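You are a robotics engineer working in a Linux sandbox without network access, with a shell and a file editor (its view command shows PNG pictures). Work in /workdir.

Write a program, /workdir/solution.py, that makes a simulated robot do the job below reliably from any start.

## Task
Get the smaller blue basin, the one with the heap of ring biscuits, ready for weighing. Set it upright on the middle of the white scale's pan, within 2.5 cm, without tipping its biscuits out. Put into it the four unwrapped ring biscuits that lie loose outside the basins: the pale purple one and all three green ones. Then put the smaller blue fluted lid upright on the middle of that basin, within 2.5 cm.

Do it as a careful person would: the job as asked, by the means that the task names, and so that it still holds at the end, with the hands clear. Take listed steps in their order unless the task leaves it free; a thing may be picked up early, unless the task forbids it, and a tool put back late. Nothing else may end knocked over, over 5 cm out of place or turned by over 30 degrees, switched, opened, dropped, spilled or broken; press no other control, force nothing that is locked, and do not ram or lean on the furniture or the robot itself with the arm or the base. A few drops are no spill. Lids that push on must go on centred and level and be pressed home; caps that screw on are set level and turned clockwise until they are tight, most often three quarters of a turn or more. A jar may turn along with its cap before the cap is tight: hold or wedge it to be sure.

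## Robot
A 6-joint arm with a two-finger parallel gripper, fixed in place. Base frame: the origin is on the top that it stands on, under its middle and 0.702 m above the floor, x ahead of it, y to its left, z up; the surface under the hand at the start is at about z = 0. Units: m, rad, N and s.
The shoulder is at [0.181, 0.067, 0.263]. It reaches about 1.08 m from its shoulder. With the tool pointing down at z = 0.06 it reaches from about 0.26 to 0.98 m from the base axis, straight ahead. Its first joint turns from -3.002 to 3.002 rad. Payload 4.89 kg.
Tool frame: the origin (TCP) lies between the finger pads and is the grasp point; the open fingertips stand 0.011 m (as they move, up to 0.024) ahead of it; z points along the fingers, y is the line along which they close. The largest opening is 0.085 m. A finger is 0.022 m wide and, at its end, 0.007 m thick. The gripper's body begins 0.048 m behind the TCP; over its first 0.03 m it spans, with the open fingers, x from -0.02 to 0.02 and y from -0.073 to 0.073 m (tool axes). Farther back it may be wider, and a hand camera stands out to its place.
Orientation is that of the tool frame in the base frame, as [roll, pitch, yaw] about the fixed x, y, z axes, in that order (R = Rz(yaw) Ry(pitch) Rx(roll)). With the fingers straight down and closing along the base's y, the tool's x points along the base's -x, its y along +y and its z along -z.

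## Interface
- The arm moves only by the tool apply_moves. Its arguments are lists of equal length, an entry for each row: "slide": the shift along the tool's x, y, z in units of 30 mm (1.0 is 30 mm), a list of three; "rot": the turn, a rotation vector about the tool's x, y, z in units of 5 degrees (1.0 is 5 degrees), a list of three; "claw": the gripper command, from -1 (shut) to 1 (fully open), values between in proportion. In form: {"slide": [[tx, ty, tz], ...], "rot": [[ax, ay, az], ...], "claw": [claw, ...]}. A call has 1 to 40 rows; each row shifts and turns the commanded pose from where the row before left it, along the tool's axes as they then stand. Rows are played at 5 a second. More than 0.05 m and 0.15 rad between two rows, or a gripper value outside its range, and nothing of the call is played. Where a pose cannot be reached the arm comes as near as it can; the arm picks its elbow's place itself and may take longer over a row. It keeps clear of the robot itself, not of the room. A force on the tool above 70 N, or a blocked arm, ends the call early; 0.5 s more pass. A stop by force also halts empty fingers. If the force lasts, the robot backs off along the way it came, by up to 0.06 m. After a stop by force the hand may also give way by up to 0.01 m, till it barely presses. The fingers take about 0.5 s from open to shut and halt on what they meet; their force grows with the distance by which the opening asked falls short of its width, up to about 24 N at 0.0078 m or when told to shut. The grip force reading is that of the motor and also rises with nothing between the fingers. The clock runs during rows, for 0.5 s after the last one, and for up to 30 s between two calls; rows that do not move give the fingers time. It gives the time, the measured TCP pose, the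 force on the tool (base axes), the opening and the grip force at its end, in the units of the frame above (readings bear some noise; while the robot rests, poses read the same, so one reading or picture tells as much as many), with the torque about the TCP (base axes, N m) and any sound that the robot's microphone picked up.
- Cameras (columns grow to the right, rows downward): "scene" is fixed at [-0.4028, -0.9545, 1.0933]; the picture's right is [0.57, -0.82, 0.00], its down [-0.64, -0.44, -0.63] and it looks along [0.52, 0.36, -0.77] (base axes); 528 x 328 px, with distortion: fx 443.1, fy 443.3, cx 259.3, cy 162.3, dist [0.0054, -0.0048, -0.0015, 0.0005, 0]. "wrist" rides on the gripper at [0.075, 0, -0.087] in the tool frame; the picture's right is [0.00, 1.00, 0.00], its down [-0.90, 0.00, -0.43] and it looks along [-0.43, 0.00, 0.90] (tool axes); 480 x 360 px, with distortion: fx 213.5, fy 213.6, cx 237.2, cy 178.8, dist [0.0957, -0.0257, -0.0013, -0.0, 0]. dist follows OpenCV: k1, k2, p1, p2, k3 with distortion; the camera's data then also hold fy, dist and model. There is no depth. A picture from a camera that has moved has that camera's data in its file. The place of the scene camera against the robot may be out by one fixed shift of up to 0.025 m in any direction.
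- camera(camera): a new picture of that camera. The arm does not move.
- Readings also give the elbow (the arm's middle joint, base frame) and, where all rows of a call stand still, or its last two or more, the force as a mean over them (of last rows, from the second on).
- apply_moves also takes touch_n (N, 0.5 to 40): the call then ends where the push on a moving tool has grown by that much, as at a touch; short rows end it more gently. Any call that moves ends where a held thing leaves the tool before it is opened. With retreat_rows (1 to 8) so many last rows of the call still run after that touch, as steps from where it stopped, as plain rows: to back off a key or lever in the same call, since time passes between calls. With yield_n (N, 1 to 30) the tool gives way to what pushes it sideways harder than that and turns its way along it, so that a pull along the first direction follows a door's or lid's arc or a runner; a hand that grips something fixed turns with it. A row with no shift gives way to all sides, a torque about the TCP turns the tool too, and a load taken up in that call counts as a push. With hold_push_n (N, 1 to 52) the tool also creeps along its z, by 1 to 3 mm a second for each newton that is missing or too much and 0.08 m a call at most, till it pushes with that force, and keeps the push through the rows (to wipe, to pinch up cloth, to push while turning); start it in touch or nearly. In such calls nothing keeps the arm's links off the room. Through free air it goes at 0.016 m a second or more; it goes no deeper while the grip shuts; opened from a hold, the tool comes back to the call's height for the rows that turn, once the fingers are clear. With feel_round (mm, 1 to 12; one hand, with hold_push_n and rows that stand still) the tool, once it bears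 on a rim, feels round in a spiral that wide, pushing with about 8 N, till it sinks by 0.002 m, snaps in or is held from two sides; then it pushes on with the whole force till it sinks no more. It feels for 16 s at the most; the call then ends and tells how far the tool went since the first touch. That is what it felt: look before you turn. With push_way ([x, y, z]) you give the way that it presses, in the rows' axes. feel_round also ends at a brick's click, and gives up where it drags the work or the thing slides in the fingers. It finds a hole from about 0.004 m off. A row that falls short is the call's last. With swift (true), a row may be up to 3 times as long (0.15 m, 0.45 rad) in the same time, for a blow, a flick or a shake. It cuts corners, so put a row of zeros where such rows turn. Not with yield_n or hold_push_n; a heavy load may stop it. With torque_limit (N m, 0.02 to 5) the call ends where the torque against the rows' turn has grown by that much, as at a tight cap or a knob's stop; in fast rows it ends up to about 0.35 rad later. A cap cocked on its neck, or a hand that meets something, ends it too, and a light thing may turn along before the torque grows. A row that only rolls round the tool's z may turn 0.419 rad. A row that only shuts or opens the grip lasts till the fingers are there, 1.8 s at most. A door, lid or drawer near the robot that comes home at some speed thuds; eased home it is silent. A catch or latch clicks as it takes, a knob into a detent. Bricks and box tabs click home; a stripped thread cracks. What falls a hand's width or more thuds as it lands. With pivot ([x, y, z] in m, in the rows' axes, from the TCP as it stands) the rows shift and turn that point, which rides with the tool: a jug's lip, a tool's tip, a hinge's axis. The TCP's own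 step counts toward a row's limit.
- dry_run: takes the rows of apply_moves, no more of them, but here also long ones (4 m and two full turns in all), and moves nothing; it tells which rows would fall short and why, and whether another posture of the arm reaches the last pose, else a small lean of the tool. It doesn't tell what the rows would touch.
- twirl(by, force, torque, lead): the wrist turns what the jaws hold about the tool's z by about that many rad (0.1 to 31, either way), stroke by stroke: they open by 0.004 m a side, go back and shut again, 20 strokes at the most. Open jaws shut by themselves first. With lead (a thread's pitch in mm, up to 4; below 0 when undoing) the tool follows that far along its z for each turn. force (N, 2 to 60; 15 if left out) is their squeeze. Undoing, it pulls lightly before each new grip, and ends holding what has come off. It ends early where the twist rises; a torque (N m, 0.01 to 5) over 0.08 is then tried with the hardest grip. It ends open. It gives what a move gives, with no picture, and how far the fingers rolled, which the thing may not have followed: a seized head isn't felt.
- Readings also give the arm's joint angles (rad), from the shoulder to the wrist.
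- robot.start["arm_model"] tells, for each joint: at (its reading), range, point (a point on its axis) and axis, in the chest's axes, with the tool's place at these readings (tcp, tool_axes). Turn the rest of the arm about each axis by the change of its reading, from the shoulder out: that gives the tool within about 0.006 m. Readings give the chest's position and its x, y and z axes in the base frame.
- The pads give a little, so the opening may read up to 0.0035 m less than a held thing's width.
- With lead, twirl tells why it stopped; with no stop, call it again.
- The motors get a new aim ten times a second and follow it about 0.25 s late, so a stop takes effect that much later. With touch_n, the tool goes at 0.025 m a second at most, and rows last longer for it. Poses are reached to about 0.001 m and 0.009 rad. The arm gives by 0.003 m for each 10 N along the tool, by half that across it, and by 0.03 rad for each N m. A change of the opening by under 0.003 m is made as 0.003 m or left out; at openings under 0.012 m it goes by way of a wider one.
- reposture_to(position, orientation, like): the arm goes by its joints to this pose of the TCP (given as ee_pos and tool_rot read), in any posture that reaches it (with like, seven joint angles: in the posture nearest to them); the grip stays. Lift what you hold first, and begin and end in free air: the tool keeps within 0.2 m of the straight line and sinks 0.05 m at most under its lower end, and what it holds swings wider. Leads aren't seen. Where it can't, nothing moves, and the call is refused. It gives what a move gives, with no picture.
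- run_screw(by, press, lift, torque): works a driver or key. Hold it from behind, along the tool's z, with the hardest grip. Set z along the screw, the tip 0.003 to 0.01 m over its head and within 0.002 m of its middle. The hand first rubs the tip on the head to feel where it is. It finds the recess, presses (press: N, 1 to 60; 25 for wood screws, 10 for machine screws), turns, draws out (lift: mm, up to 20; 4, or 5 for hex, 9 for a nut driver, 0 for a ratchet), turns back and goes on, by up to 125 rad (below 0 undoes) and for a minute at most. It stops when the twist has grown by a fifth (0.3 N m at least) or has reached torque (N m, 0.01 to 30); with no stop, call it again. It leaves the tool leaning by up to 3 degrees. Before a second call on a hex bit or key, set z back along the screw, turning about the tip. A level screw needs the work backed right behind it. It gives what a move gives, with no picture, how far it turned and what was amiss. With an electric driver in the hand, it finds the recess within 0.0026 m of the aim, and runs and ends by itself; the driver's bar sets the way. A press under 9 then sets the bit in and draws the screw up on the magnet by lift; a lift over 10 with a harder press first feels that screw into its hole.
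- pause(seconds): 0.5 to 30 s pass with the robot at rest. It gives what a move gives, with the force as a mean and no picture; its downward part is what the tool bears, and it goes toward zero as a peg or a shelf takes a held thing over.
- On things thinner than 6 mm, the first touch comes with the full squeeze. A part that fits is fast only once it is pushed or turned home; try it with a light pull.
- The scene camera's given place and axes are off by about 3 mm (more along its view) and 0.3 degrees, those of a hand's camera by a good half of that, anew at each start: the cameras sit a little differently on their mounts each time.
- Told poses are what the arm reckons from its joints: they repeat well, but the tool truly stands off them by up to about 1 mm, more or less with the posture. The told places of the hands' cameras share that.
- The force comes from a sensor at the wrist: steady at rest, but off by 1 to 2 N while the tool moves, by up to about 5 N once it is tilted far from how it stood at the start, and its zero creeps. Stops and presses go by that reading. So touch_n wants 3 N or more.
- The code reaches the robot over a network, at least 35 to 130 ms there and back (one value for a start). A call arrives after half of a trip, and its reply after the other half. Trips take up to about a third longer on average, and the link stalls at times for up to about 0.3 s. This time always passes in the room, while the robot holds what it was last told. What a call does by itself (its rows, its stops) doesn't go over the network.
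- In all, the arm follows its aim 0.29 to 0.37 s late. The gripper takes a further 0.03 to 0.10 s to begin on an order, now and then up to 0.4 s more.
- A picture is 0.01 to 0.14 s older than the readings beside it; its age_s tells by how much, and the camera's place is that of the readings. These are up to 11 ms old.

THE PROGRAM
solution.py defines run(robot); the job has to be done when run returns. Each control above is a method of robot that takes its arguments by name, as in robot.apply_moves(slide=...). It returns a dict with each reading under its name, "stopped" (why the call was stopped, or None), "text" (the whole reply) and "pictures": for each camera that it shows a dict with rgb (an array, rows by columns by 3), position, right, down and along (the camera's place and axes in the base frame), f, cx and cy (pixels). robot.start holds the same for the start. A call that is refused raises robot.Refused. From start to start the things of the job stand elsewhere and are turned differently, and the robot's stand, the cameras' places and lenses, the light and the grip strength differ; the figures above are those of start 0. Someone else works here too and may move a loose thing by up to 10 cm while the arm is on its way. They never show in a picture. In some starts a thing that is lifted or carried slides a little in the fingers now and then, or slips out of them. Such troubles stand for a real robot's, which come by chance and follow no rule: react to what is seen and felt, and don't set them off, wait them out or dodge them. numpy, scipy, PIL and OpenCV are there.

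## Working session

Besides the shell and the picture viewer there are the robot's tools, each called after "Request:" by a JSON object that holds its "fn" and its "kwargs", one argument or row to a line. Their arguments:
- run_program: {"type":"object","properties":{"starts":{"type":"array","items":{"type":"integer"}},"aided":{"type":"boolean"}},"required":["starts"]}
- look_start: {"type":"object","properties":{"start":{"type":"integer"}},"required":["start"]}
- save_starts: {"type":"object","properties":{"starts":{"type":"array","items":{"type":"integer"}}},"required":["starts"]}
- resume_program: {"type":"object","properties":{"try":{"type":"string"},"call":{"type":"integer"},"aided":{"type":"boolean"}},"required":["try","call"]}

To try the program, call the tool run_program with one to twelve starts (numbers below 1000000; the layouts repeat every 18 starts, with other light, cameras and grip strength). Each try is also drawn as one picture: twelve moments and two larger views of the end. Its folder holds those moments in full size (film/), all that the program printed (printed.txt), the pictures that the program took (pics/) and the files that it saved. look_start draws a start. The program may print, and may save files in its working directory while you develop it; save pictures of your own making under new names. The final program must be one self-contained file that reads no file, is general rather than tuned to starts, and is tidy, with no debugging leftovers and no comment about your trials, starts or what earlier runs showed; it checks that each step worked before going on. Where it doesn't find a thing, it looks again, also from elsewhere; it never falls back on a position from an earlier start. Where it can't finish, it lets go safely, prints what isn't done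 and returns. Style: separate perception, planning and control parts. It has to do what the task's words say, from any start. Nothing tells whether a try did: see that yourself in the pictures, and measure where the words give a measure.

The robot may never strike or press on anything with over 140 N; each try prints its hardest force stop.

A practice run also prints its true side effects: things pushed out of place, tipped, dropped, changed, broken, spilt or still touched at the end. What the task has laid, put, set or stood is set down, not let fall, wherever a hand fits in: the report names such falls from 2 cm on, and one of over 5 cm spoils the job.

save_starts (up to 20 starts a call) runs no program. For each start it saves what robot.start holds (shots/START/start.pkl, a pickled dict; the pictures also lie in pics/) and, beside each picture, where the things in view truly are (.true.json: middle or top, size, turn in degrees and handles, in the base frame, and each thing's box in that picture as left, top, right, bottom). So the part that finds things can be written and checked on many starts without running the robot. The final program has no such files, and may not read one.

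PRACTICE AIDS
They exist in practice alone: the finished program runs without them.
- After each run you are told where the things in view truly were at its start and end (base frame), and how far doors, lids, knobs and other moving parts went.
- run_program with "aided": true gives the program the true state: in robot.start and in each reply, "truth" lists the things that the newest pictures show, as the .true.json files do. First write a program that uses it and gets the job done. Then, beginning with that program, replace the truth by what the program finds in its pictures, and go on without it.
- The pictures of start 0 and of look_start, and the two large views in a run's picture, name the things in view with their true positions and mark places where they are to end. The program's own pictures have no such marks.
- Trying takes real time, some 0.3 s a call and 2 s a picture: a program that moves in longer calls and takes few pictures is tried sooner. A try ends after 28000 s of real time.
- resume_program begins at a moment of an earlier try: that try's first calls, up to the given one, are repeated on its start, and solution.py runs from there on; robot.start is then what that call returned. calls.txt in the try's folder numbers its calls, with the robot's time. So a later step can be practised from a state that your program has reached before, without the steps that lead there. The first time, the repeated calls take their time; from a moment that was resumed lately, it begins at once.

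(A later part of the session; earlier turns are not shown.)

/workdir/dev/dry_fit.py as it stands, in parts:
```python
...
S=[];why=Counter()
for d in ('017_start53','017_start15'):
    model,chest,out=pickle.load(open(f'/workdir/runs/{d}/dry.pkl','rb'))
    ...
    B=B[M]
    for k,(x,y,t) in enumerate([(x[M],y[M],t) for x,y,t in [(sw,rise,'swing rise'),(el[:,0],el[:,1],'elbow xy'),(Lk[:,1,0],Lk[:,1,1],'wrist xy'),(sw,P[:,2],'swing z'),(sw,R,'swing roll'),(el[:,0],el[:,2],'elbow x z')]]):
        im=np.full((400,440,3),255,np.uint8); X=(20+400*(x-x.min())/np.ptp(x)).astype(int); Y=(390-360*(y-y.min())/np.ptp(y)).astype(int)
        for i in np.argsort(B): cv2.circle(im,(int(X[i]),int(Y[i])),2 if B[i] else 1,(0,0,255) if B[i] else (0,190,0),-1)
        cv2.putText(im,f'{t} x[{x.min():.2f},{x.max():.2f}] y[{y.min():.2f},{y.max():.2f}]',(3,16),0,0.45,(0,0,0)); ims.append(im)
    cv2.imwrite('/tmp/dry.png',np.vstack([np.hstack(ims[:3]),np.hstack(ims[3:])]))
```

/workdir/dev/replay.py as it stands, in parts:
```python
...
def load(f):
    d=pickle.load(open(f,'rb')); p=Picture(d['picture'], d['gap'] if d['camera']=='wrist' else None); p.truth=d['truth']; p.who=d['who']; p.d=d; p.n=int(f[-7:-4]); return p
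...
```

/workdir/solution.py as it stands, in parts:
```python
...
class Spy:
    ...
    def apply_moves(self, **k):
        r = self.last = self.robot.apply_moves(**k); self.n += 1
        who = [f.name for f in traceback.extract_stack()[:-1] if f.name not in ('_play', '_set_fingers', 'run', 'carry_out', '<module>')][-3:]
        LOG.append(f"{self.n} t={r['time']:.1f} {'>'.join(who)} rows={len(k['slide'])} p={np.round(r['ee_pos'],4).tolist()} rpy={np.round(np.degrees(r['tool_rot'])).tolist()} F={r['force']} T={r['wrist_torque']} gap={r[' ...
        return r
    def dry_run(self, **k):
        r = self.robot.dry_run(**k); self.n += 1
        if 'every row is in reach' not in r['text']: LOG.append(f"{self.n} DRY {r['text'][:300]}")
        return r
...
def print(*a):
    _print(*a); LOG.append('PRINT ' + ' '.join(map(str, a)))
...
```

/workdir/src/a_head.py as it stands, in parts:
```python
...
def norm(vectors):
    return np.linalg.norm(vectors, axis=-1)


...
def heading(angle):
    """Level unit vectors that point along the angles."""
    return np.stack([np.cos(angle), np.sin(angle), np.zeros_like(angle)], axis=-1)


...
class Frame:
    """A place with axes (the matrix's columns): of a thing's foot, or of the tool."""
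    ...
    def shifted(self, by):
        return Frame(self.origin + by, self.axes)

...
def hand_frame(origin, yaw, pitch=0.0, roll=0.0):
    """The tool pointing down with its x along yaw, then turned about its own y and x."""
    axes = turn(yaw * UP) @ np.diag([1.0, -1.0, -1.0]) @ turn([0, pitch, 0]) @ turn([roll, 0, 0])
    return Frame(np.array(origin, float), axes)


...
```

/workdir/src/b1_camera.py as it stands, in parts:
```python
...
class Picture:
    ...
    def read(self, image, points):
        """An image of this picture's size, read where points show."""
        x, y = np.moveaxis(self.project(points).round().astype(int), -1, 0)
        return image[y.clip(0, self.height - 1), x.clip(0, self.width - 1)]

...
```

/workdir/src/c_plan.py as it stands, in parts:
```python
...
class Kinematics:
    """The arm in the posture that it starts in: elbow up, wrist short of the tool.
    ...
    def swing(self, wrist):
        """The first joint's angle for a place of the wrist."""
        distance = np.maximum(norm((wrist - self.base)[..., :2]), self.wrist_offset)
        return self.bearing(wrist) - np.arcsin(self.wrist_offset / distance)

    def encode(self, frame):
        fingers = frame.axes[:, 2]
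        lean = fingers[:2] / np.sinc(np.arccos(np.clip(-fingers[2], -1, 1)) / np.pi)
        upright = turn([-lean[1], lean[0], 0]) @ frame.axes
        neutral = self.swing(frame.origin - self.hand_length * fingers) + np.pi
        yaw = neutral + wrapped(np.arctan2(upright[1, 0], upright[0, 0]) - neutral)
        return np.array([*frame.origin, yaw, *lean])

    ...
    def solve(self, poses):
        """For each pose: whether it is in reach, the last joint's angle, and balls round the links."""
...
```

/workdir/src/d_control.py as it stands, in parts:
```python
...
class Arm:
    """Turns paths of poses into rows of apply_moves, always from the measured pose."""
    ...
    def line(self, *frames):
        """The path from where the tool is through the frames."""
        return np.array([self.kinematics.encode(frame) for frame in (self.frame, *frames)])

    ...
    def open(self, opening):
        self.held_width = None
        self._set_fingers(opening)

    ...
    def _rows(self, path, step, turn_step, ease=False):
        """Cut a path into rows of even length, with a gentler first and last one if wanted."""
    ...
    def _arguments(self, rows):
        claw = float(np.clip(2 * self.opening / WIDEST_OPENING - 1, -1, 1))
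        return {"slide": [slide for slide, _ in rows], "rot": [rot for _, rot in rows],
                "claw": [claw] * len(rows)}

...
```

```bash
cd /workdir; sed -n '80,88p' runs/018_start15/calls.txt | cut -c1-200; cat > dev/exp_stuck.py <<'E'

def run(robot):
    print(robot.start['text'][:1200])
    print([k for k in robot.start])
    import pickle
    kin = Kinematics(pickle.load(open('/workdir/shots/0/start.pkl','rb'))) if 0 else None
    for name, slide, rot in [('back', [0,0,-0.5], [0,0,0]), ('x+', [0.5,0,0], [0,0,0]), ('x-', [-0.5,0,0], [0,0,0]), ('y+', [0,0.5,0], [0,0,0]), ('y-', [0,-0.5,0], [0,0,0])]:
        print(name, 'DRY', robot.dry_run(slide=[slide]*2, rot=[rot]*2, claw=[0]*2)['text'][:300])
    r = robot.apply_moves(slide=[[0,0,-0.5]]*2, rot=[[0,0,0]]*2, claw=[0]*2); print(r['text'][:900])
E
cat src/a_head.py src/b1_camera.py src/c_plan.py src/d_control.py dev/exp_stuck.py > solution.py
```

```text
80 117.2 s apply_moves
81 117.3 s camera
82 125.3 s apply_moves
83 125.5 s dry_run
84 127.8 s apply_moves
85 129.1 s apply_moves
86 130.0 s apply_moves
87 131.2 s apply_moves
88 131.4 s dry_run
```

Request:
{"fn": "resume_program", "kwargs": {
  "try": "018_start15",
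  "call": 84,
  "aided": true
}}

```text
start 15: the program ran to its end; ended at 129 s after 6 calls; force stops 0; side effects: none; picture: runs/019_start15/film.png
truly, at the start (base frame, m): small serving basin middle [0.343, -0.371, 0.034], turned 135.0 degrees; scale pan top [0.124, -0.765, 0.043], turned 16.0 degrees; ring biscuit middle [0.434, -0.45, 0.007], turned 165.0 degrees; ring biscuit middle [0.631, -0.441, 0.008], turned 122.0 degrees; ring biscuit middle [0.103, -0.338, 0.014], turned 128.0 degrees; ring biscuit middle [0.448, -0.24, 0.008], turned -54.0 degrees; small fluted lid middle [0.3, -0.695, 0.028], turned 132.0 degrees; rubber scrap middle [0.129, -0.602, 0.008], turned 135.0 degrees; ring biscuit middle [0.281, -0.392, 0.019], turned -38.0 degrees; crumpled film bag middle [0.06, -0.389, 0.008], its own corners [[0.051, -0.322, 0.008], [-0.004, -0.366, 0.009], [0.066, -0.452, 0.007], [0.12, -0.408, 0.007]], 100% lying open; ring biscuit middle [0.341, -0.394, 0.03], turned 149.0 degrees; ring biscuit middle [0.313, -0.369, 0.026], turned -145.0 degrees; ring biscuit middle [0.325, -0.417, 0.011], turned -28.0 degrees; ring biscuit middle [0.3, -0.377, 0.011], turned 32.0 degrees; four-ring packet middle [0.371, -0.587, 0.012], turned 128.0 degrees; ring biscuit middle [0.359, -0.38, 0.017], turned -118.0 degrees
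truly, at the end (base frame, m): small serving basin middle [0.3, -0.468, 0.04], turned 148.0 degrees; scale pan top [0.124, -0.765, 0.043], turned 16.0 degrees; ring biscuit middle [0.434, -0.45, 0.007], turned 165.0 degrees; ring biscuit middle [0.631, -0.441, 0.008], turned 122.0 degrees; ring biscuit middle [0.103, -0.338, 0.014], turned 128.0 degrees; ring biscuit middle [0.448, -0.24, 0.008], turned -54.0 degrees; small fluted lid middle [0.3, -0.695, 0.028], turned 132.0 degrees; ring biscuit middle [0.26, -0.472, 0.032], turned -118.0 degrees; ring biscuit middle [0.273, -0.448, 0.017], turned -47.0 degrees; ring biscuit middle [0.296, -0.412, 0.017], turned 118.0 degrees; ring biscuit middle [0.24, -0.502, 0.023], turned -32.0 degrees; ring biscuit middle [0.309, -0.448, 0.017], turned -100.0 degrees; ring biscuit middle [0.29, -0.48, 0.017], turned -143.0 degrees; ring biscuit middle [0.331, -0.42, 0.017], turned 122.0 degrees; ring biscuit middle [0.272, -0.512, 0.017], turned -21.0 degrees; crumpled film bag middle [0.06, -0.389, 0.008], its own corners [[0.051, -0.322, 0.008], [-0.004, -0.366, 0.009], [0.066, -0.452, 0.007], [0.12, -0.408, 0.007]], 100% lying open
truly, parts that move: scale tare key slides from 0 (shut) to 2 (open) mm: -0 at the start, -0 to -0 on the way, -0 at the end; scale power key slides from 0 (shut) to 2 (open) mm: -0 at the start, -0 to -0 on the way, -0 at the end; wallet flap turns from 0 (shut) to 175 (open) degrees: -0 at the start, -0 to -0 on the way, -0 at the end
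time: 127.8
ee_pos: [0.2185, -0.4117, 0.1281]
tool_rot: [2.533, -0.003, 0.995]
force: [0.5, 1.7, 0.0]
wrist_torque: [-0.2, 0.04, -0.14]
finger_gap: 0.0423
finger_force: 0.1
joint angles: [-1.854, 0.211, 0.0, 2.608, 3.016, 0.99, 0.354]
elbow: [0.0419, -0.088, 0.679]
out of reach, approached as far as the arm can: row 8 (row 8: the arm would meet the robot's body; short by 0.012 m and 0.0 rad)
joints allow a turn about the tool's z of: [0.0, -3.316]
chest position: [-0.0001, 0.0001, 0.2628]
chest axes: [[1.0, 0.0, 0.0], [0.0, 1.0, 0.0], [0.0, 0.0, 1.0]]
['stopped', 'text', 'time', 'ee_pos', 'tool_rot', 'force', 'wrist_torque', 'finger_gap', 'finger_force', 'joint angles', 'elbow', 'out of reach, approached as far as the arm can', "joints allow a turn about the tool's z of", 'chest position', 'chest axes', 'truth', 'pictures', 'arm_model']
back DRY would fall short: row 1, 2 (row 1: the arm would meet the robot's body; short by 0.015 m and 0.0 rad; no clear posture reaches the last pose from here; it does with the tool turned by [0.14, 0.227, 0.0] rad about the base axes)
x+ DRY every row is in reach
x- DRY would fall short: row 1, 2 (row 1: the arm would meet the robot's body; short by 0.015 m and 0.0 rad; no clear posture reaches the last pose from here; it does with the tool turned by [0.14, 0.227, 0.0] rad about the base axes)
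y+ DRY every row is in reach
y- DRY would fall short: row 1, 2 (row 1: the arm would meet the robot's body; short by 0.015 m and 0.0 rad; no clear posture reaches the last pose from here; it does with the tool turned by [0.14, 0.227, 0.0] rad about the base axes)
time: 129.0
ee_pos: [0.2186, -0.4116, 0.1283]
tool_rot: [2.533, -0.003, 0.995]
force: [0.5, 1.8, -0.1]
wrist_torque: [-0.21, 0.03, -0.16]
finger_gap: 0.0423
finger_force: 0.1
joint angles: [-1.852, 0.211, 0.0, 2.606, 3.014, 0.991, 0.354]
elbow: [0.0419, -0.088, 0.679]
out of reach, approached as far as the arm can: row 1 (row 1: the arm would meet the robot's body; short by 0.015 m and 0.0 rad)
joints allow a turn about the tool's z of: [0.0, -3.316]
chest position: [-0.0001, 0.0001, 0.2628]
chest axes: [[1.0, 0.0, 0.0], [0.0, 1.0, 0.0], [0.0, 0.0, 1.0]]
```

```bash
cd /workdir; ls runs/019_start15/film | head -20; python3 - <<'E'
import cv2,glob
f=sorted(glob.glob('/workdir/runs/019_start15/film/*'))[-1]
a=cv2.imread(f); b=cv2.imread('/workdir/shots/15/pics/000_scene.png'); print(a.shape,b.shape)
b=cv2.resize(b,None,fx=2,fy=2,interpolation=cv2.INTER_CUBIC); cv2.imwrite('/tmp/a.png',b)
E
```

```text
00_0s.png
01_14s.png
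02_26s.png
03_32s.png
04_46s.png
05_59s.png
06_72s.png
07_84s.png
08_96s.png
09_102s.png
10_116s.png
11_129s.png
(400, 640, 3) (328, 528, 3)
```

View /workdir/runs/019_start15/film.png

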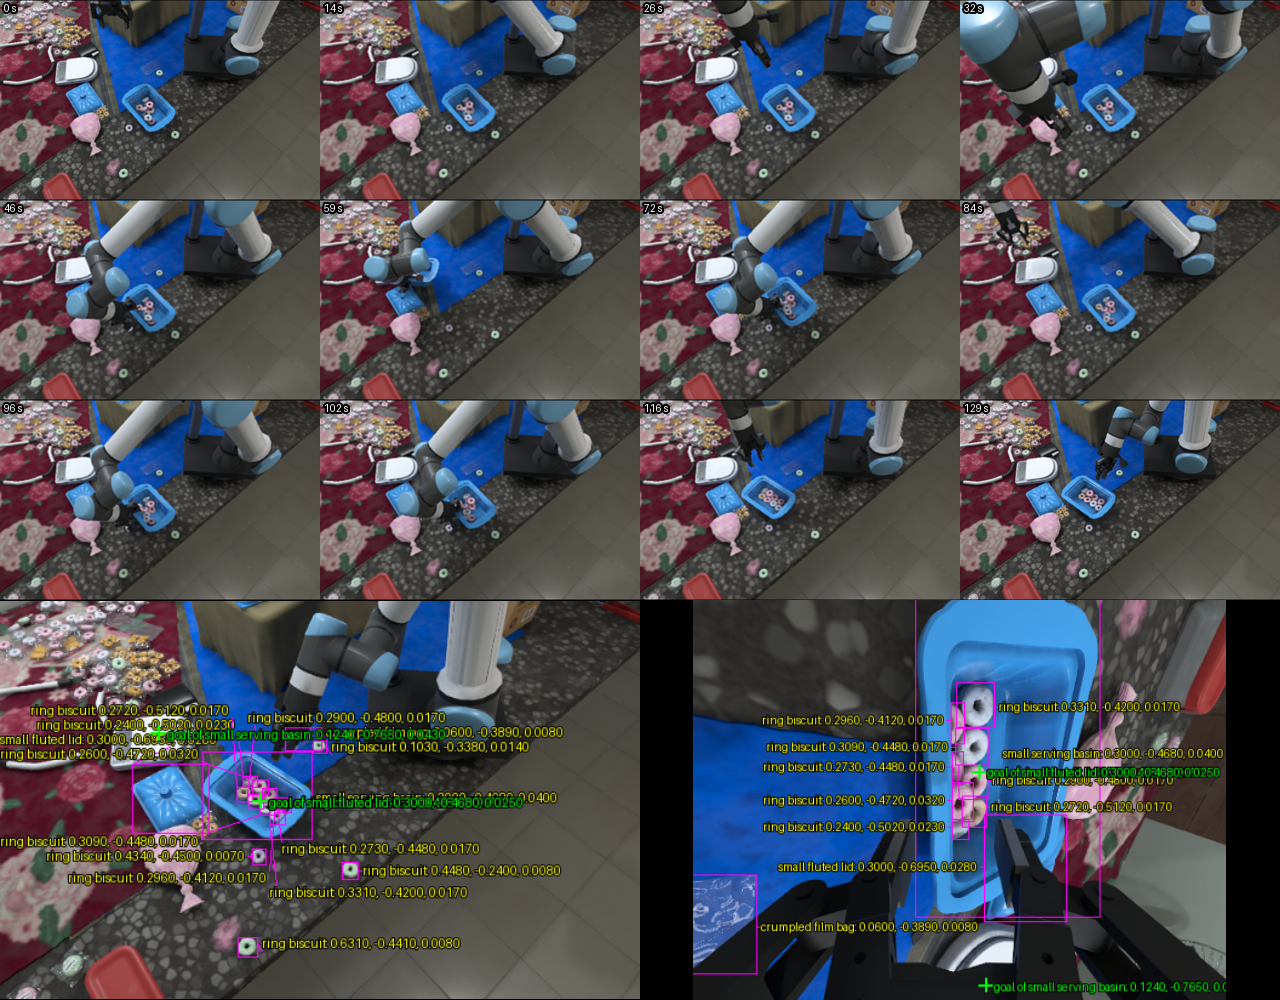

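```bash
cd /workdir; cat > /tmp/f.py <<'E'
exec(open('/workdir/dev/dry_fit.py').read().split("if __name__")[0])
from scipy.optimize import minimize
B=np.array([s['bad'] for s in S]); P=np.array([s['pose'] for s in S]); Lk=np.array([s['links'] for s in S])
sw=kin.swing(Lk[:,1]); M=sw<-1.7; B,P,Lk,sw=B[M],P[M],Lk[M],sw[M]
fe=Lk[:,8]; el=fe+(Lk[:,-1]-fe)/0.75; left=heading(sw+np.pi/2); ahead=heading(sw)
print('forearm offset',kin.forearm_offset,kin.wrist_offset)
oe=np.sum((el-kin.base)*ahead,1); ow=np.sum((fe-kin.base)*ahead,1)
def parts(p,sw,oe,ow):
    d=np.array([p[0],p[1],0])-kin.base*(1,1,0); o=heading(sw)@d; l=heading(sw+np.pi/2)@d
    return np.array([np.hypot(o-oe,l-p[2])-p[3], np.hypot(o-ow,l-p[4])-p[5], np.hypot(o-np.clip(o,np.minimum(oe,ow),np.maximum(oe,ow)),l-kin.forearm_offset)-p[6]])
def loss(p):
    c=parts(p,sw,oe,ow).min(0); return np.sum(np.minimum(np.logaddexp(0,np.where(B,c,-c)/0.001),6))
best=None
rng=np.random.default_rng(0)
for k in range(14):
    p=np.array([rng.uniform(-0.12,0),rng.uniform(-0.25,-0.1),-0.02,0.09,-0.02,0.08,0.08])+rng.normal(0,0.01,7)
    for _ in range(2): r=minimize(loss,p,method='Nelder-Mead',options=dict(maxfev=1500,initial_simplex=p+np.vstack([np.zeros(7),0.01*np.eye(7)]))); p=r.x
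    c=parts(p,sw,oe,ow); print(round(r.fun),p.round(4),'miss',(B&(c.min(0)>0)).sum(),'false',(~B&(c.min(0)<0)).sum(),np.bincount(c.argmin(0)[B]))
    if best is None or r.fun<best[0]: best=(r.fun,p)
p=best[1]
pose=kin.encode(Frame(np.array([0.2186,-0.4116,0.1283]),Rotation.from_euler('xyz',[2.533,-0.003,0.995]).as_matrix()))[None]
L=kin.solve(pose)[2]; s=kin.swing(L[:,1]); f=L[:,8]; e=f+(L[:,-1]-f)/0.75
print(s,parts(p,s,np.sum((e-kin.base)*heading(s),1),np.sum((f-kin.base)*heading(s),1)).ravel(), f,e)
E
python3 /tmp/f.py
```

```text
forearm offset 0.007038520000000004 0.13396708000000002
295 [  0.2031  -0.2201   0.3717   0.1647   1.4692   1.2688 -85.6387] miss 50 false 46 [131 205]
1070 [ 1.0441 -0.1857  1.5099  0.501  -2.953  -0.3379  0.9874] miss 180 false 22 [  0   0 336]
892 [-0.1464 -0.1312  3.2107 -0.9859 -0.0092  0.1457  0.1507] miss 116 false 90 [  0  59 277]
1070 [ 1.0441 -0.1857 -0.073  -0.1755 -2.0802  0.9605  0.9874] miss 180 false 22 [  0   0 336]
237 [-0.0111 -0.1485  0.2088  0.2273  0.6966  0.726   0.0089] miss 38 false 50 [108 182  46]
2016 [ 0.1815  0.0362 -0.2594 -0.1393 -0.0707  0.2093 -0.152 ] miss 336 false 0 [  0 194 142]
477 [-0.055  -0.2271  0.0645 -0.0524  0.0892  0.1347  0.019 ] miss 83 false 20 [  0 169 167]
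476 [-0.0549 -0.2271 -0.0003  0.0138  0.0892  0.1347  0.0189] miss 82 false 19 [  3 169 164]
724 [-0.2788 -0.0361 -0.0914  0.2173 -0.2192  0.0834  0.3057] miss 113 false 58 [ 88  10 238]
477 [-0.055  -0.2271  0.1369  0.1187  0.0892  0.1347  0.019 ] miss 83 false 20 [  0 169 167]
293 [ 0.2915 -0.2672  0.7309  0.4219  1.1758  0.878  -7.7645] miss 48 false 55 [156 180]
724 [-0.1303 -0.0959  0.0856  0.2339 -0.3929 -0.1965  0.1458] miss 116 false 58 [ 93   0 243]
476 [-0.055  -0.2271 -0.0007  0.0134  0.0892  0.1347  0.0189] miss 82 false 19 [  3 169 164]
477 [-0.055  -0.2271  0.0664  0.0619  0.0892  0.1347  0.019 ] miss 83 false 20 [  0 169 167]
[-1.85146932] [ 0.01997219 -0.00055205  0.02517819] [[ 0.00740611 -0.20740104  0.30728927]] [[ 0.04221535 -0.08665434  0.67856599]]
```

```bash
cd /workdir; python3 - <<'E'
s=open('/tmp/f.py').read().split("def parts")[0]
exec(s)
ims=[]
for k,(x,y,t,m) in enumerate([(sw,ow,'swing ow',oe<0.06),(sw,oe,'swing oe',oe>0.0),(ow,oe,'ow oe (sw<-1.9)',sw<-1.9),(fe[:,0],fe[:,1],'fe xy',oe<0.06),(ow,fe[:,2],'ow z (sw<-1.85)',sw<-1.85),(el[:,0],el[:,1],'elbow xy',oe>0)]):
    x,y,b=x[m],y[m],B[m]
    im=np.full((400,440,3),255,np.uint8); X=(20+400*(x-x.min())/np.ptp(x)).astype(int); Y=(390-360*(y-y.min())/np.ptp(y)).astype(int)
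    for i in np.argsort(b): cv2.circle(im,(int(X[i]),int(Y[i])),2 if b[i] else 1,(0,0,255) if b[i] else (0,190,0),-1)
    cv2.putText(im,f'{t} x[{x.min():.2f},{x.max():.2f}] y[{y.min():.2f},{y.max():.2f}]',(3,16),0,0.45,(0,0,0)); ims.append(im)
cv2.imwrite('/tmp/dry.png',np.vstack([np.hstack(ims[:3]),np.hstack(ims[3:])]))
a=cv2.imread('/workdir/runs/019_start15/film/00_0s.png')[0:220,300:640]; b=cv2.imread('/workdir/runs/019_start15/film/11_129s.png')[0:220,300:640]
cv2.imwrite('/tmp/a.png',np.clip(cv2.resize(np.hstack([a,b]),None,fx=2,fy=2,interpolation=cv2.INTER_CUBIC)*1.8,0,255))
E
```

```text
forearm offset 0.007038520000000004 0.13396708000000002[ WARN:0@0.748] global loadsave.cpp:1063 imwrite_ Unsupported depth image for selected encoder is fallbacked to CV_8U.
```

View /tmp/dry.png

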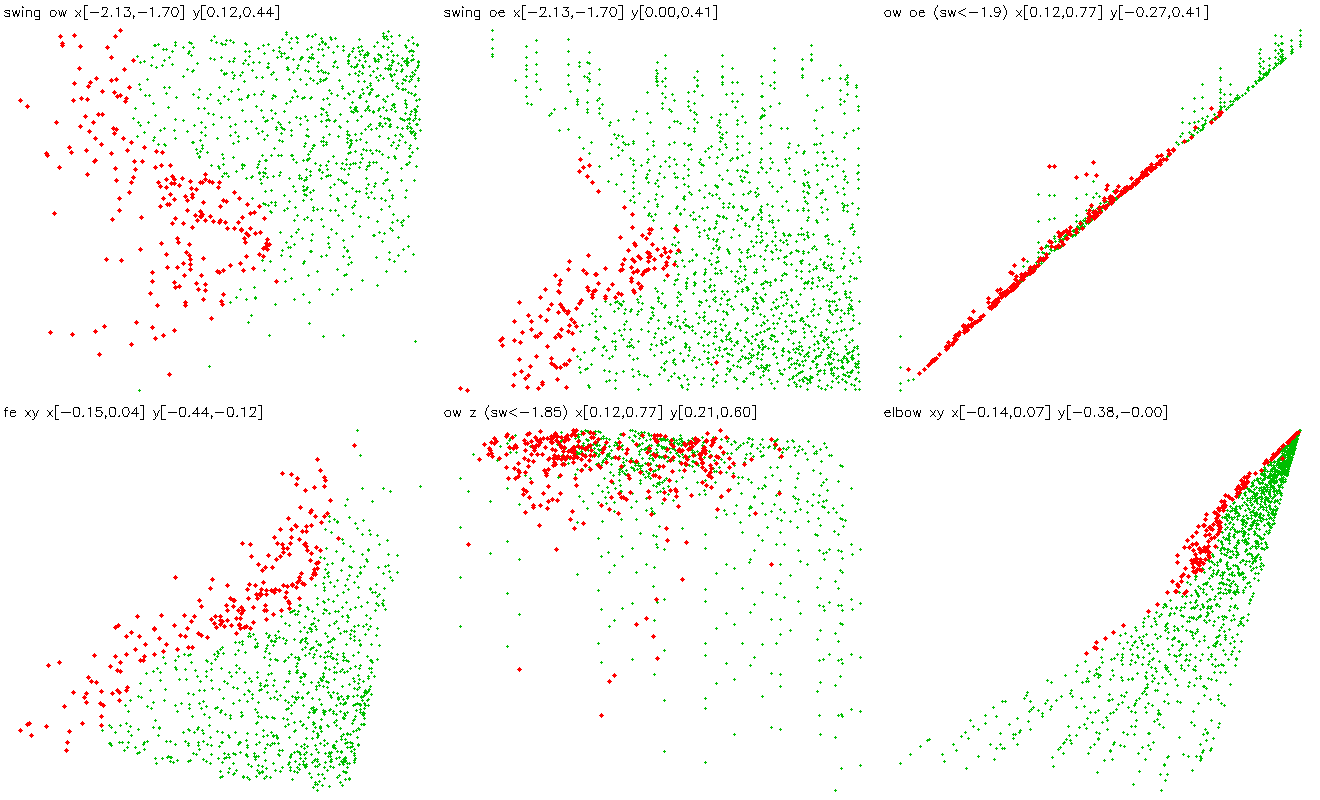

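View /tmp/a.png

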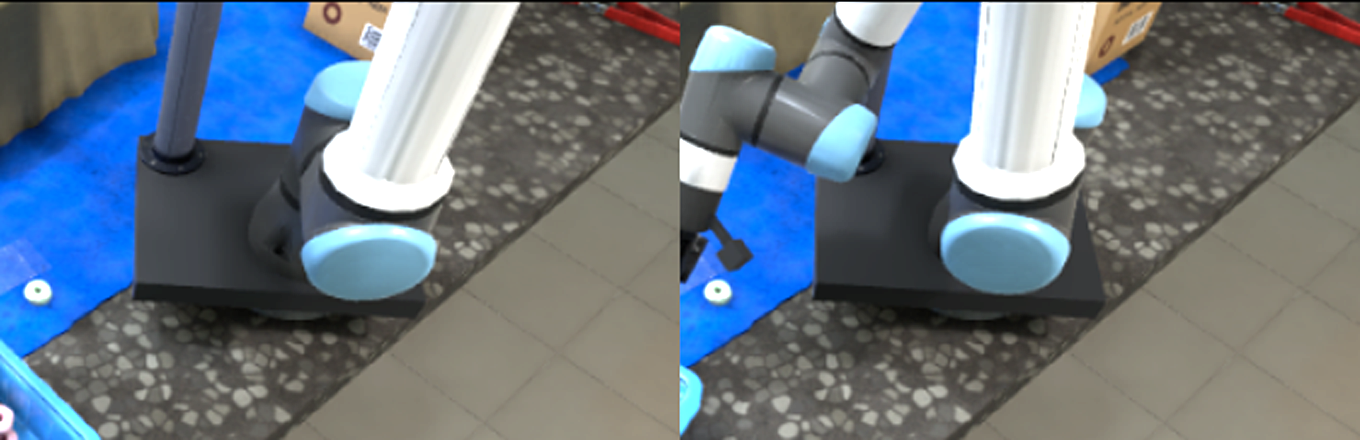

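```bash
cd /workdir; cat > dev/exp_dry.py <<'E'

import pickle
def run(robot):
    Kinematics.LEAST_SWING_BY_RISE = ((0, 1), (-3, -3)); Kinematics.MOST_RISE = 3
    kin = Kinematics(robot.start); arm = Arm(robot, kin); rng = np.random.default_rng(int(np.asarray(robot.start['pictures']['wrist']['rgb']).sum()))
    out = []
    while len(out) < 700:
        place = np.array([rng.uniform(-0.2, 0.2), rng.uniform(-0.95, -0.2), rng.uniform(0.01, 0.45) if rng.random() < 0.5 else rng.uniform(0.01, 0.15)])
        frame = hand_frame(place, rng.uniform(0, 6.283), rng.uniform(-0.65, 0.65), rng.choice([0, 0, 1]) * rng.uniform(-0.62, 0.62))
        path = arm.line(frame.shifted(np.array([0.2, 0, 0])), frame)
        dense = np.vstack([np.linspace(a, b, 12) for a, b in zip(path[:-1], path[1:])])
        if not kin.solve(dense)[0].all(): continue
        parts = []; rows = []
        for p, step in ((path[:2], 0.06), (path[1:], 0.01)):
            r = arm._rows(p, step, 0.3); rows += r; parts.append(np.linspace(p[0], p[1], len(r) + 1)[bool(parts):])
        if len(rows) > 40: continue
        try: text = robot.dry_run(**arm._arguments(rows))['text']
        except robot.Refused as e: text = 'refused ' + str(e)
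        out.append((np.vstack(parts), text))
    pickle.dump((robot.start['arm_model'], robot.start['chest position'], out), open('dry.pkl', 'wb'))
    print(sum('every row' in t for _, t in out), 'of', len(out))
E
cat src/a_head.py src/b1_camera.py src/c_plan.py src/d_control.py dev/exp_dry.py > solution.py
```

```text
(no output)
```

Request:
{"fn": "run_program", "kwargs": {
  "starts": [38],
  "aided": true
}}

```text
start 38: the program ran to its end; ended at 41 s after 700 calls; force stops 0; side effects: none; picture: runs/020_start38/film.png
truly, at the start (base frame, m): small serving basin middle [0.414, -0.442, 0.034], turned 135.0 degrees; scale pan top [0.195, -0.836, 0.043], turned 16.0 degrees; ring biscuit middle [0.494, -0.571, 0.007], turned -124.0 degrees; ring biscuit middle [0.622, -0.491, 0.008], turned -71.0 degrees; ring biscuit middle [0.239, -0.506, 0.014], turned 114.0 degrees; ring biscuit middle [0.6, -0.421, 0.008], turned -55.0 degrees; small fluted lid middle [0.371, -0.766, 0.028], turned 132.0 degrees
truly, at the end (base frame, m): small serving basin middle [0.414, -0.442, 0.034], turned 135.0 degrees; scale pan top [0.195, -0.836, 0.043], turned 16.0 degrees; ring biscuit middle [0.494, -0.571, 0.007], turned -124.0 degrees; ring biscuit middle [0.622, -0.491, 0.008], turned -71.0 degrees; ring biscuit middle [0.239, -0.506, 0.014], turned 114.0 degrees; ring biscuit middle [0.6, -0.421, 0.008], turned -55.0 degrees; small fluted lid middle [0.371, -0.766, 0.028], turned 132.0 degrees
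451 of 700
```

```bash
cd /workdir; sed -i "s/for d in ('017_start53','017_start15')/for d in ('017_start53','017_start15','020_start38')/" dev/dry_fit.py; cat > /tmp/f.py <<'E'
exec(open('/workdir/dev/dry_fit.py').read().split("if __name__")[0])
from scipy.optimize import minimize, differential_evolution
B=np.array([s['bad'] for s in S]); P=np.array([s['pose'] for s in S]); Lk=np.array([s['links'] for s in S])
sw=kin.swing(Lk[:,1]); M=sw<-1.78; print('bad elsewhere',(B&~M).sum()); B,P,Lk,sw=B[M],P[M],Lk[M],sw[M]
fe=Lk[:,8]; el=fe+(Lk[:,-1]-fe)/0.75; left=heading(sw+np.pi/2); ahead=heading(sw)
oe=np.sum((el-kin.base)*ahead,1); ow=np.sum((fe-kin.base)*ahead,1)
def parts(p,fe,el):
    post=np.array([p[0],p[1]]); lean=np.array(p[5:7])
    f=fe[:,:2]-lean*(fe[:,2:]-0.5); e=el[:,:2]-lean*(el[:,2:]-0.5)
    d=f-e; t=np.clip(np.sum((post-e)*d,1)/np.sum(d*d,1),0,1)[:,None]
    return np.array([norm(e-post)-p[2],norm(f-post)-p[3],norm(e+t*d-post)-p[4]])
def loss(p):
    c=parts(p,fe,el).min(0); return np.sum(np.minimum(np.logaddexp(0,np.where(B,c,-c)/0.001),8)*np.where(B,3,1))
if __name__=='__main__':
  for lean in (1e-6,0.3):
    r=differential_evolution(loss,[(-0.2,0),(-0.3,-0.05),(0.03,0.2),(0.03,0.2),(0.02,0.2),(-lean,lean),(-lean,lean)],seed=0,maxiter=150,popsize=12,tol=1e-4)
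    p=r.x; c=parts(p,fe,el); print(round(r.fun),p.round(4),'miss',(B&(c.min(0)>0)).sum(),'false',(~B&(c.min(0)<0)).sum(),np.bincount(c.argmin(0)[B]))
    print('bad pct',np.percentile(c.min(0)[B],[50,90,95,99,100]).round(4),'good pct',np.percentile(c.min(0)[~B],[0,0.1,1,5]).round(4))
    print('stuck',parts(p,np.array([[0.0074,-0.2074,0.307]]),np.array([[0.0422,-0.0867,0.679]])).ravel())
    bad=B&(c.min(0)>0.008); print(np.column_stack([sw,oe,ow,fe[:,2],el[:,2],c.min(0)])[bad].round(3)[:25])
E
python3 /tmp/f.py
```

```text
bad elsewhere 7
3797 [-0.1698 -0.0824  0.2     0.0342  0.1956 -0.      0.    ] miss 116 false 451 [192   0 389]
bad pct [-0.0055  0.0039  0.0065  0.0137  0.0179] good pct [-0.0533 -0.0306 -0.0126 -0.0039]
stuck [0.01203655 0.18269455 0.00927246]
[[-1.855  0.031  0.22   0.344  0.687  0.009]
 [-1.814  0.058  0.182  0.313  0.684  0.015]
 [-1.87   0.209  0.201  0.242  0.633  0.012]
 [-1.79   0.021  0.217  0.348  0.688  0.018]
 [-1.891  0.303  0.216  0.179  0.561  0.014]
 [-1.887  0.23   0.218  0.229  0.621  0.015]
 [-1.88   0.28   0.204  0.198  0.583  0.013]
 [-1.851 -0.091  0.152  0.371  0.678  0.01 ]
 [-1.856 -0.009  0.244  0.389  0.688  0.009]
 [-1.933  0.282  0.246  0.191  0.581  0.016]
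 [-1.925  0.246  0.245  0.217  0.609  0.014]
 [-1.86   0.212  0.211  0.24   0.632  0.015]]
2918 [-0.122  -0.1386  0.1455  0.0885  0.1352  0.0245  0.2546] miss 103 false 331 [187   0 394]
bad pct [-0.0051  0.0024  0.0072  0.0112  0.0164] good pct [-0.0477 -0.0281 -0.0099 -0.0013]
stuck [0.01445454 0.04698971 0.00031362]
[[-1.865 -0.108  0.254  0.522  0.674  0.009]
 [-1.871 -0.11   0.264  0.554  0.674  0.009]
 [-1.866 -0.132  0.251  0.586  0.667  0.011]
 [-1.872 -0.139  0.244  0.58   0.665  0.009]
 [-1.864 -0.136  0.248  0.586  0.666  0.011]
 [-1.865 -0.123  0.258  0.577  0.67   0.011]
 [-1.868 -0.103  0.276  0.576  0.675  0.011]
 [-1.877 -0.111  0.263  0.556  0.673  0.008]
 [-1.868 -0.132  0.249  0.577  0.667  0.01 ]
 [-1.873 -0.095  0.286  0.586  0.677  0.01 ]
 [-1.886 -0.095  0.288  0.594  0.677  0.009]
 [-1.878 -0.102  0.281  0.596  0.675  0.01 ]
 [-1.862 -0.097  0.253  0.5    0.677  0.008]
 [-1.814  0.058  0.182  0.313  0.684  0.015]
 [-1.79   0.021  0.217  0.348  0.688  0.015]
 [-1.874 -0.137  0.253  0.622  0.665  0.011]
 [-1.879 -0.11   0.281  0.644  0.674  0.012]
 [-1.891 -0.084  0.301  0.609  0.68   0.009]
 [-1.851 -0.091  0.152  0.371  0.678  0.016]
 [-1.864 -0.102  0.288  0.638  0.676  0.014]
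 [-1.879 -0.096  0.277  0.558  0.677  0.008]
 [-1.868 -0.117  0.267  0.592  0.672  0.011]]
```

```bash
cd /workdir; python3 - <<'E'
s=open('/tmp/f.py').read().split("def parts")[0].replace('sw<-1.78','sw<-1.7')
exec(s)
ims=[]
rise=np.arctan2(el[:,2]-kin.base[2],oe)
for k,(x,y,t,m) in enumerate([(sw,ow,'swing ow',ow<0.45),(sw,oe,'swing oe (ow>.36)',ow>0.36)]):
    x,y,b,z=x[m],y[m],B[m],fe[m,2]
    im=np.full((800,660,3),255,np.uint8); X=(40+600*(x+2.2)/0.5).astype(int); Y=(790-760*(y-y.min())/np.ptp(y)).astype(int)
    for v in np.arange(-2.2,-1.69,0.05): c=int(40+600*(v+2.2)/0.5); cv2.line(im,(c,20),(c,800),(220,220,220)); cv2.putText(im,f'{v:.2f}',(c-20,30),0,0.4,(0,0,0))
    for v in np.arange(-0.2,0.5,0.05): c=int(790-760*(v-y.min())/np.ptp(y)); cv2.line(im,(0,c),(660,c),(220,220,220)); cv2.putText(im,f'{v:.2f}',(0,c),0,0.4,(0,0,0))
    for i in np.argsort(b): cv2.circle(im,(int(X[i]),int(Y[i])),3 if b[i] else 1,((0,0,255) if z[i]>0.4 else (255,0,200)) if b[i] else (0,190,0),-1)
    cv2.putText(im,t,(3,14),0,0.45,(0,0,0)); ims.append(im)
cv2.imwrite('/tmp/dry.png',np.hstack(ims))
E
```

```text
bad elsewhere 6
```

View /tmp/dry.png

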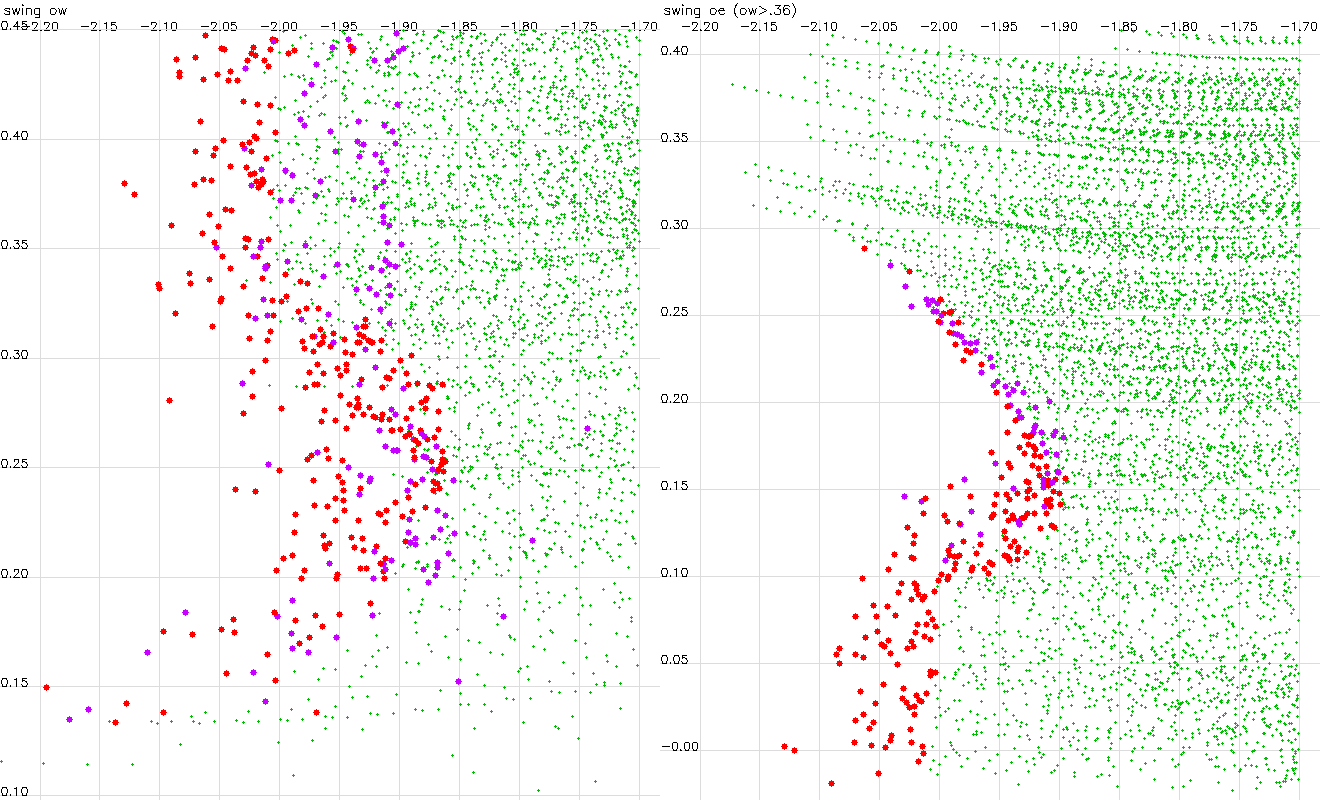

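```bash
cd /workdir; python3 - <<'E'
import json
for k in range(18):
    T=json.load(open(f'/workdir/shots/{k}/pics/000_scene.true.json'))['things']
    b=[t for t in T if t['name']=='small serving basin'][0]
    print(k,b['centre'][:2],[t['centre'] for t in T if t['name']=='ring biscuit' and t['centre'][2]>0.0135 and t['centre'][2]<0.0145 ])
E
grep -h 'search \(basin\|lid\|scale\)' runs/01[58]_*/log.txt | grep match | sed -E 's/.*search ([a-z]+).*match ([0-9.]+)( err \[ *([-0-9.]+) +([-0-9.]+) +([-0-9.]+))?.*/\1 \2 \4 \5 \6/' | python3 -c "
import sys,numpy as np,collections
D=collections.defaultdict(list)
for l in sys.stdin:
    w=l.split()
    if len(w)==5: D[w[0]].append([float(x) for x in w[1:]])
for k,v in D.items():
    v=np.array(v); print(k,len(v),np.percentile(v[:,0],[1,10,25,50]), v[np.abs(v[:,1:]).max(1)>15].tolist()[:20])
"
```

```text
0 [0.379, -0.406] [[0.187, -0.581, 0.014]]
1 [0.343, -0.442] [[0.219, -0.559, 0.014]]
2 [0.414, -0.442] [[0.239, -0.506, 0.014]]
3 [0.414, -0.442] [[0.081, -0.601, 0.014]]
4 [0.414, -0.442] [[0.236, -0.602, 0.014]]
5 [0.414, -0.442] [[0.112, -0.561, 0.014]]
6 [0.555, -0.02] [[0.344, -0.302, 0.014]]
7 [0.355, -0.019] [[0.243, -0.568, 0.014]]
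8 [0.414, -0.442] [[0.165, -0.603, 0.014]]
9 [0.379, -0.406] [[0.211, -0.535, 0.014]]
10 [0.343, -0.442] [[0.026, -0.62, 0.014]]
11 [0.343, -0.371] [[0.106, -0.537, 0.014]]
12 [0.379, -0.406] [[0.21, -0.497, 0.014]]
13 [0.379, -0.406] [[0.163, -0.505, 0.014]]
14 [0.414, -0.442] [[0.239, -0.598, 0.014]]
15 [0.343, -0.371] [[0.103, -0.338, 0.014]]
16 [0.343, -0.371] [[0.162, -0.462, 0.014]]
17 [0.414, -0.442] [[0.004, -0.689, 0.014]]
scale 43 [0.8462 0.93   0.96   0.97  ] [[0.96, -16.3, -5.9, -0.0], [0.93, -1.1, 20.7, -0.0], [0.96, 5.0, 15.1, -0.0], [0.92, 38.9, 27.6, -0.0], [0.93, 21.6, 11.4, 0.0]]
basin 198 [0.8097 0.86   0.88   0.91  ] [[0.96, -1.7, -16.9, 4.1], [0.93, -18.8, -11.7, -0.4], [0.95, 23.0, 10.4, -8.1], [0.89, -15.5, -13.7, -0.1], [0.91, -1.8, -16.2, -0.3], [0.95, 17.8, 1.6, -1.2], [0.8, 1.9, -1.6, -39.1]]
lid 128 [0.72 0.81 0.84 0.88] [[0.83, -17.2, -4.9, -2.8], [0.77, -3.8, 31.5, 17.1], [0.77, 21.4, 12.4, -8.5]]
```

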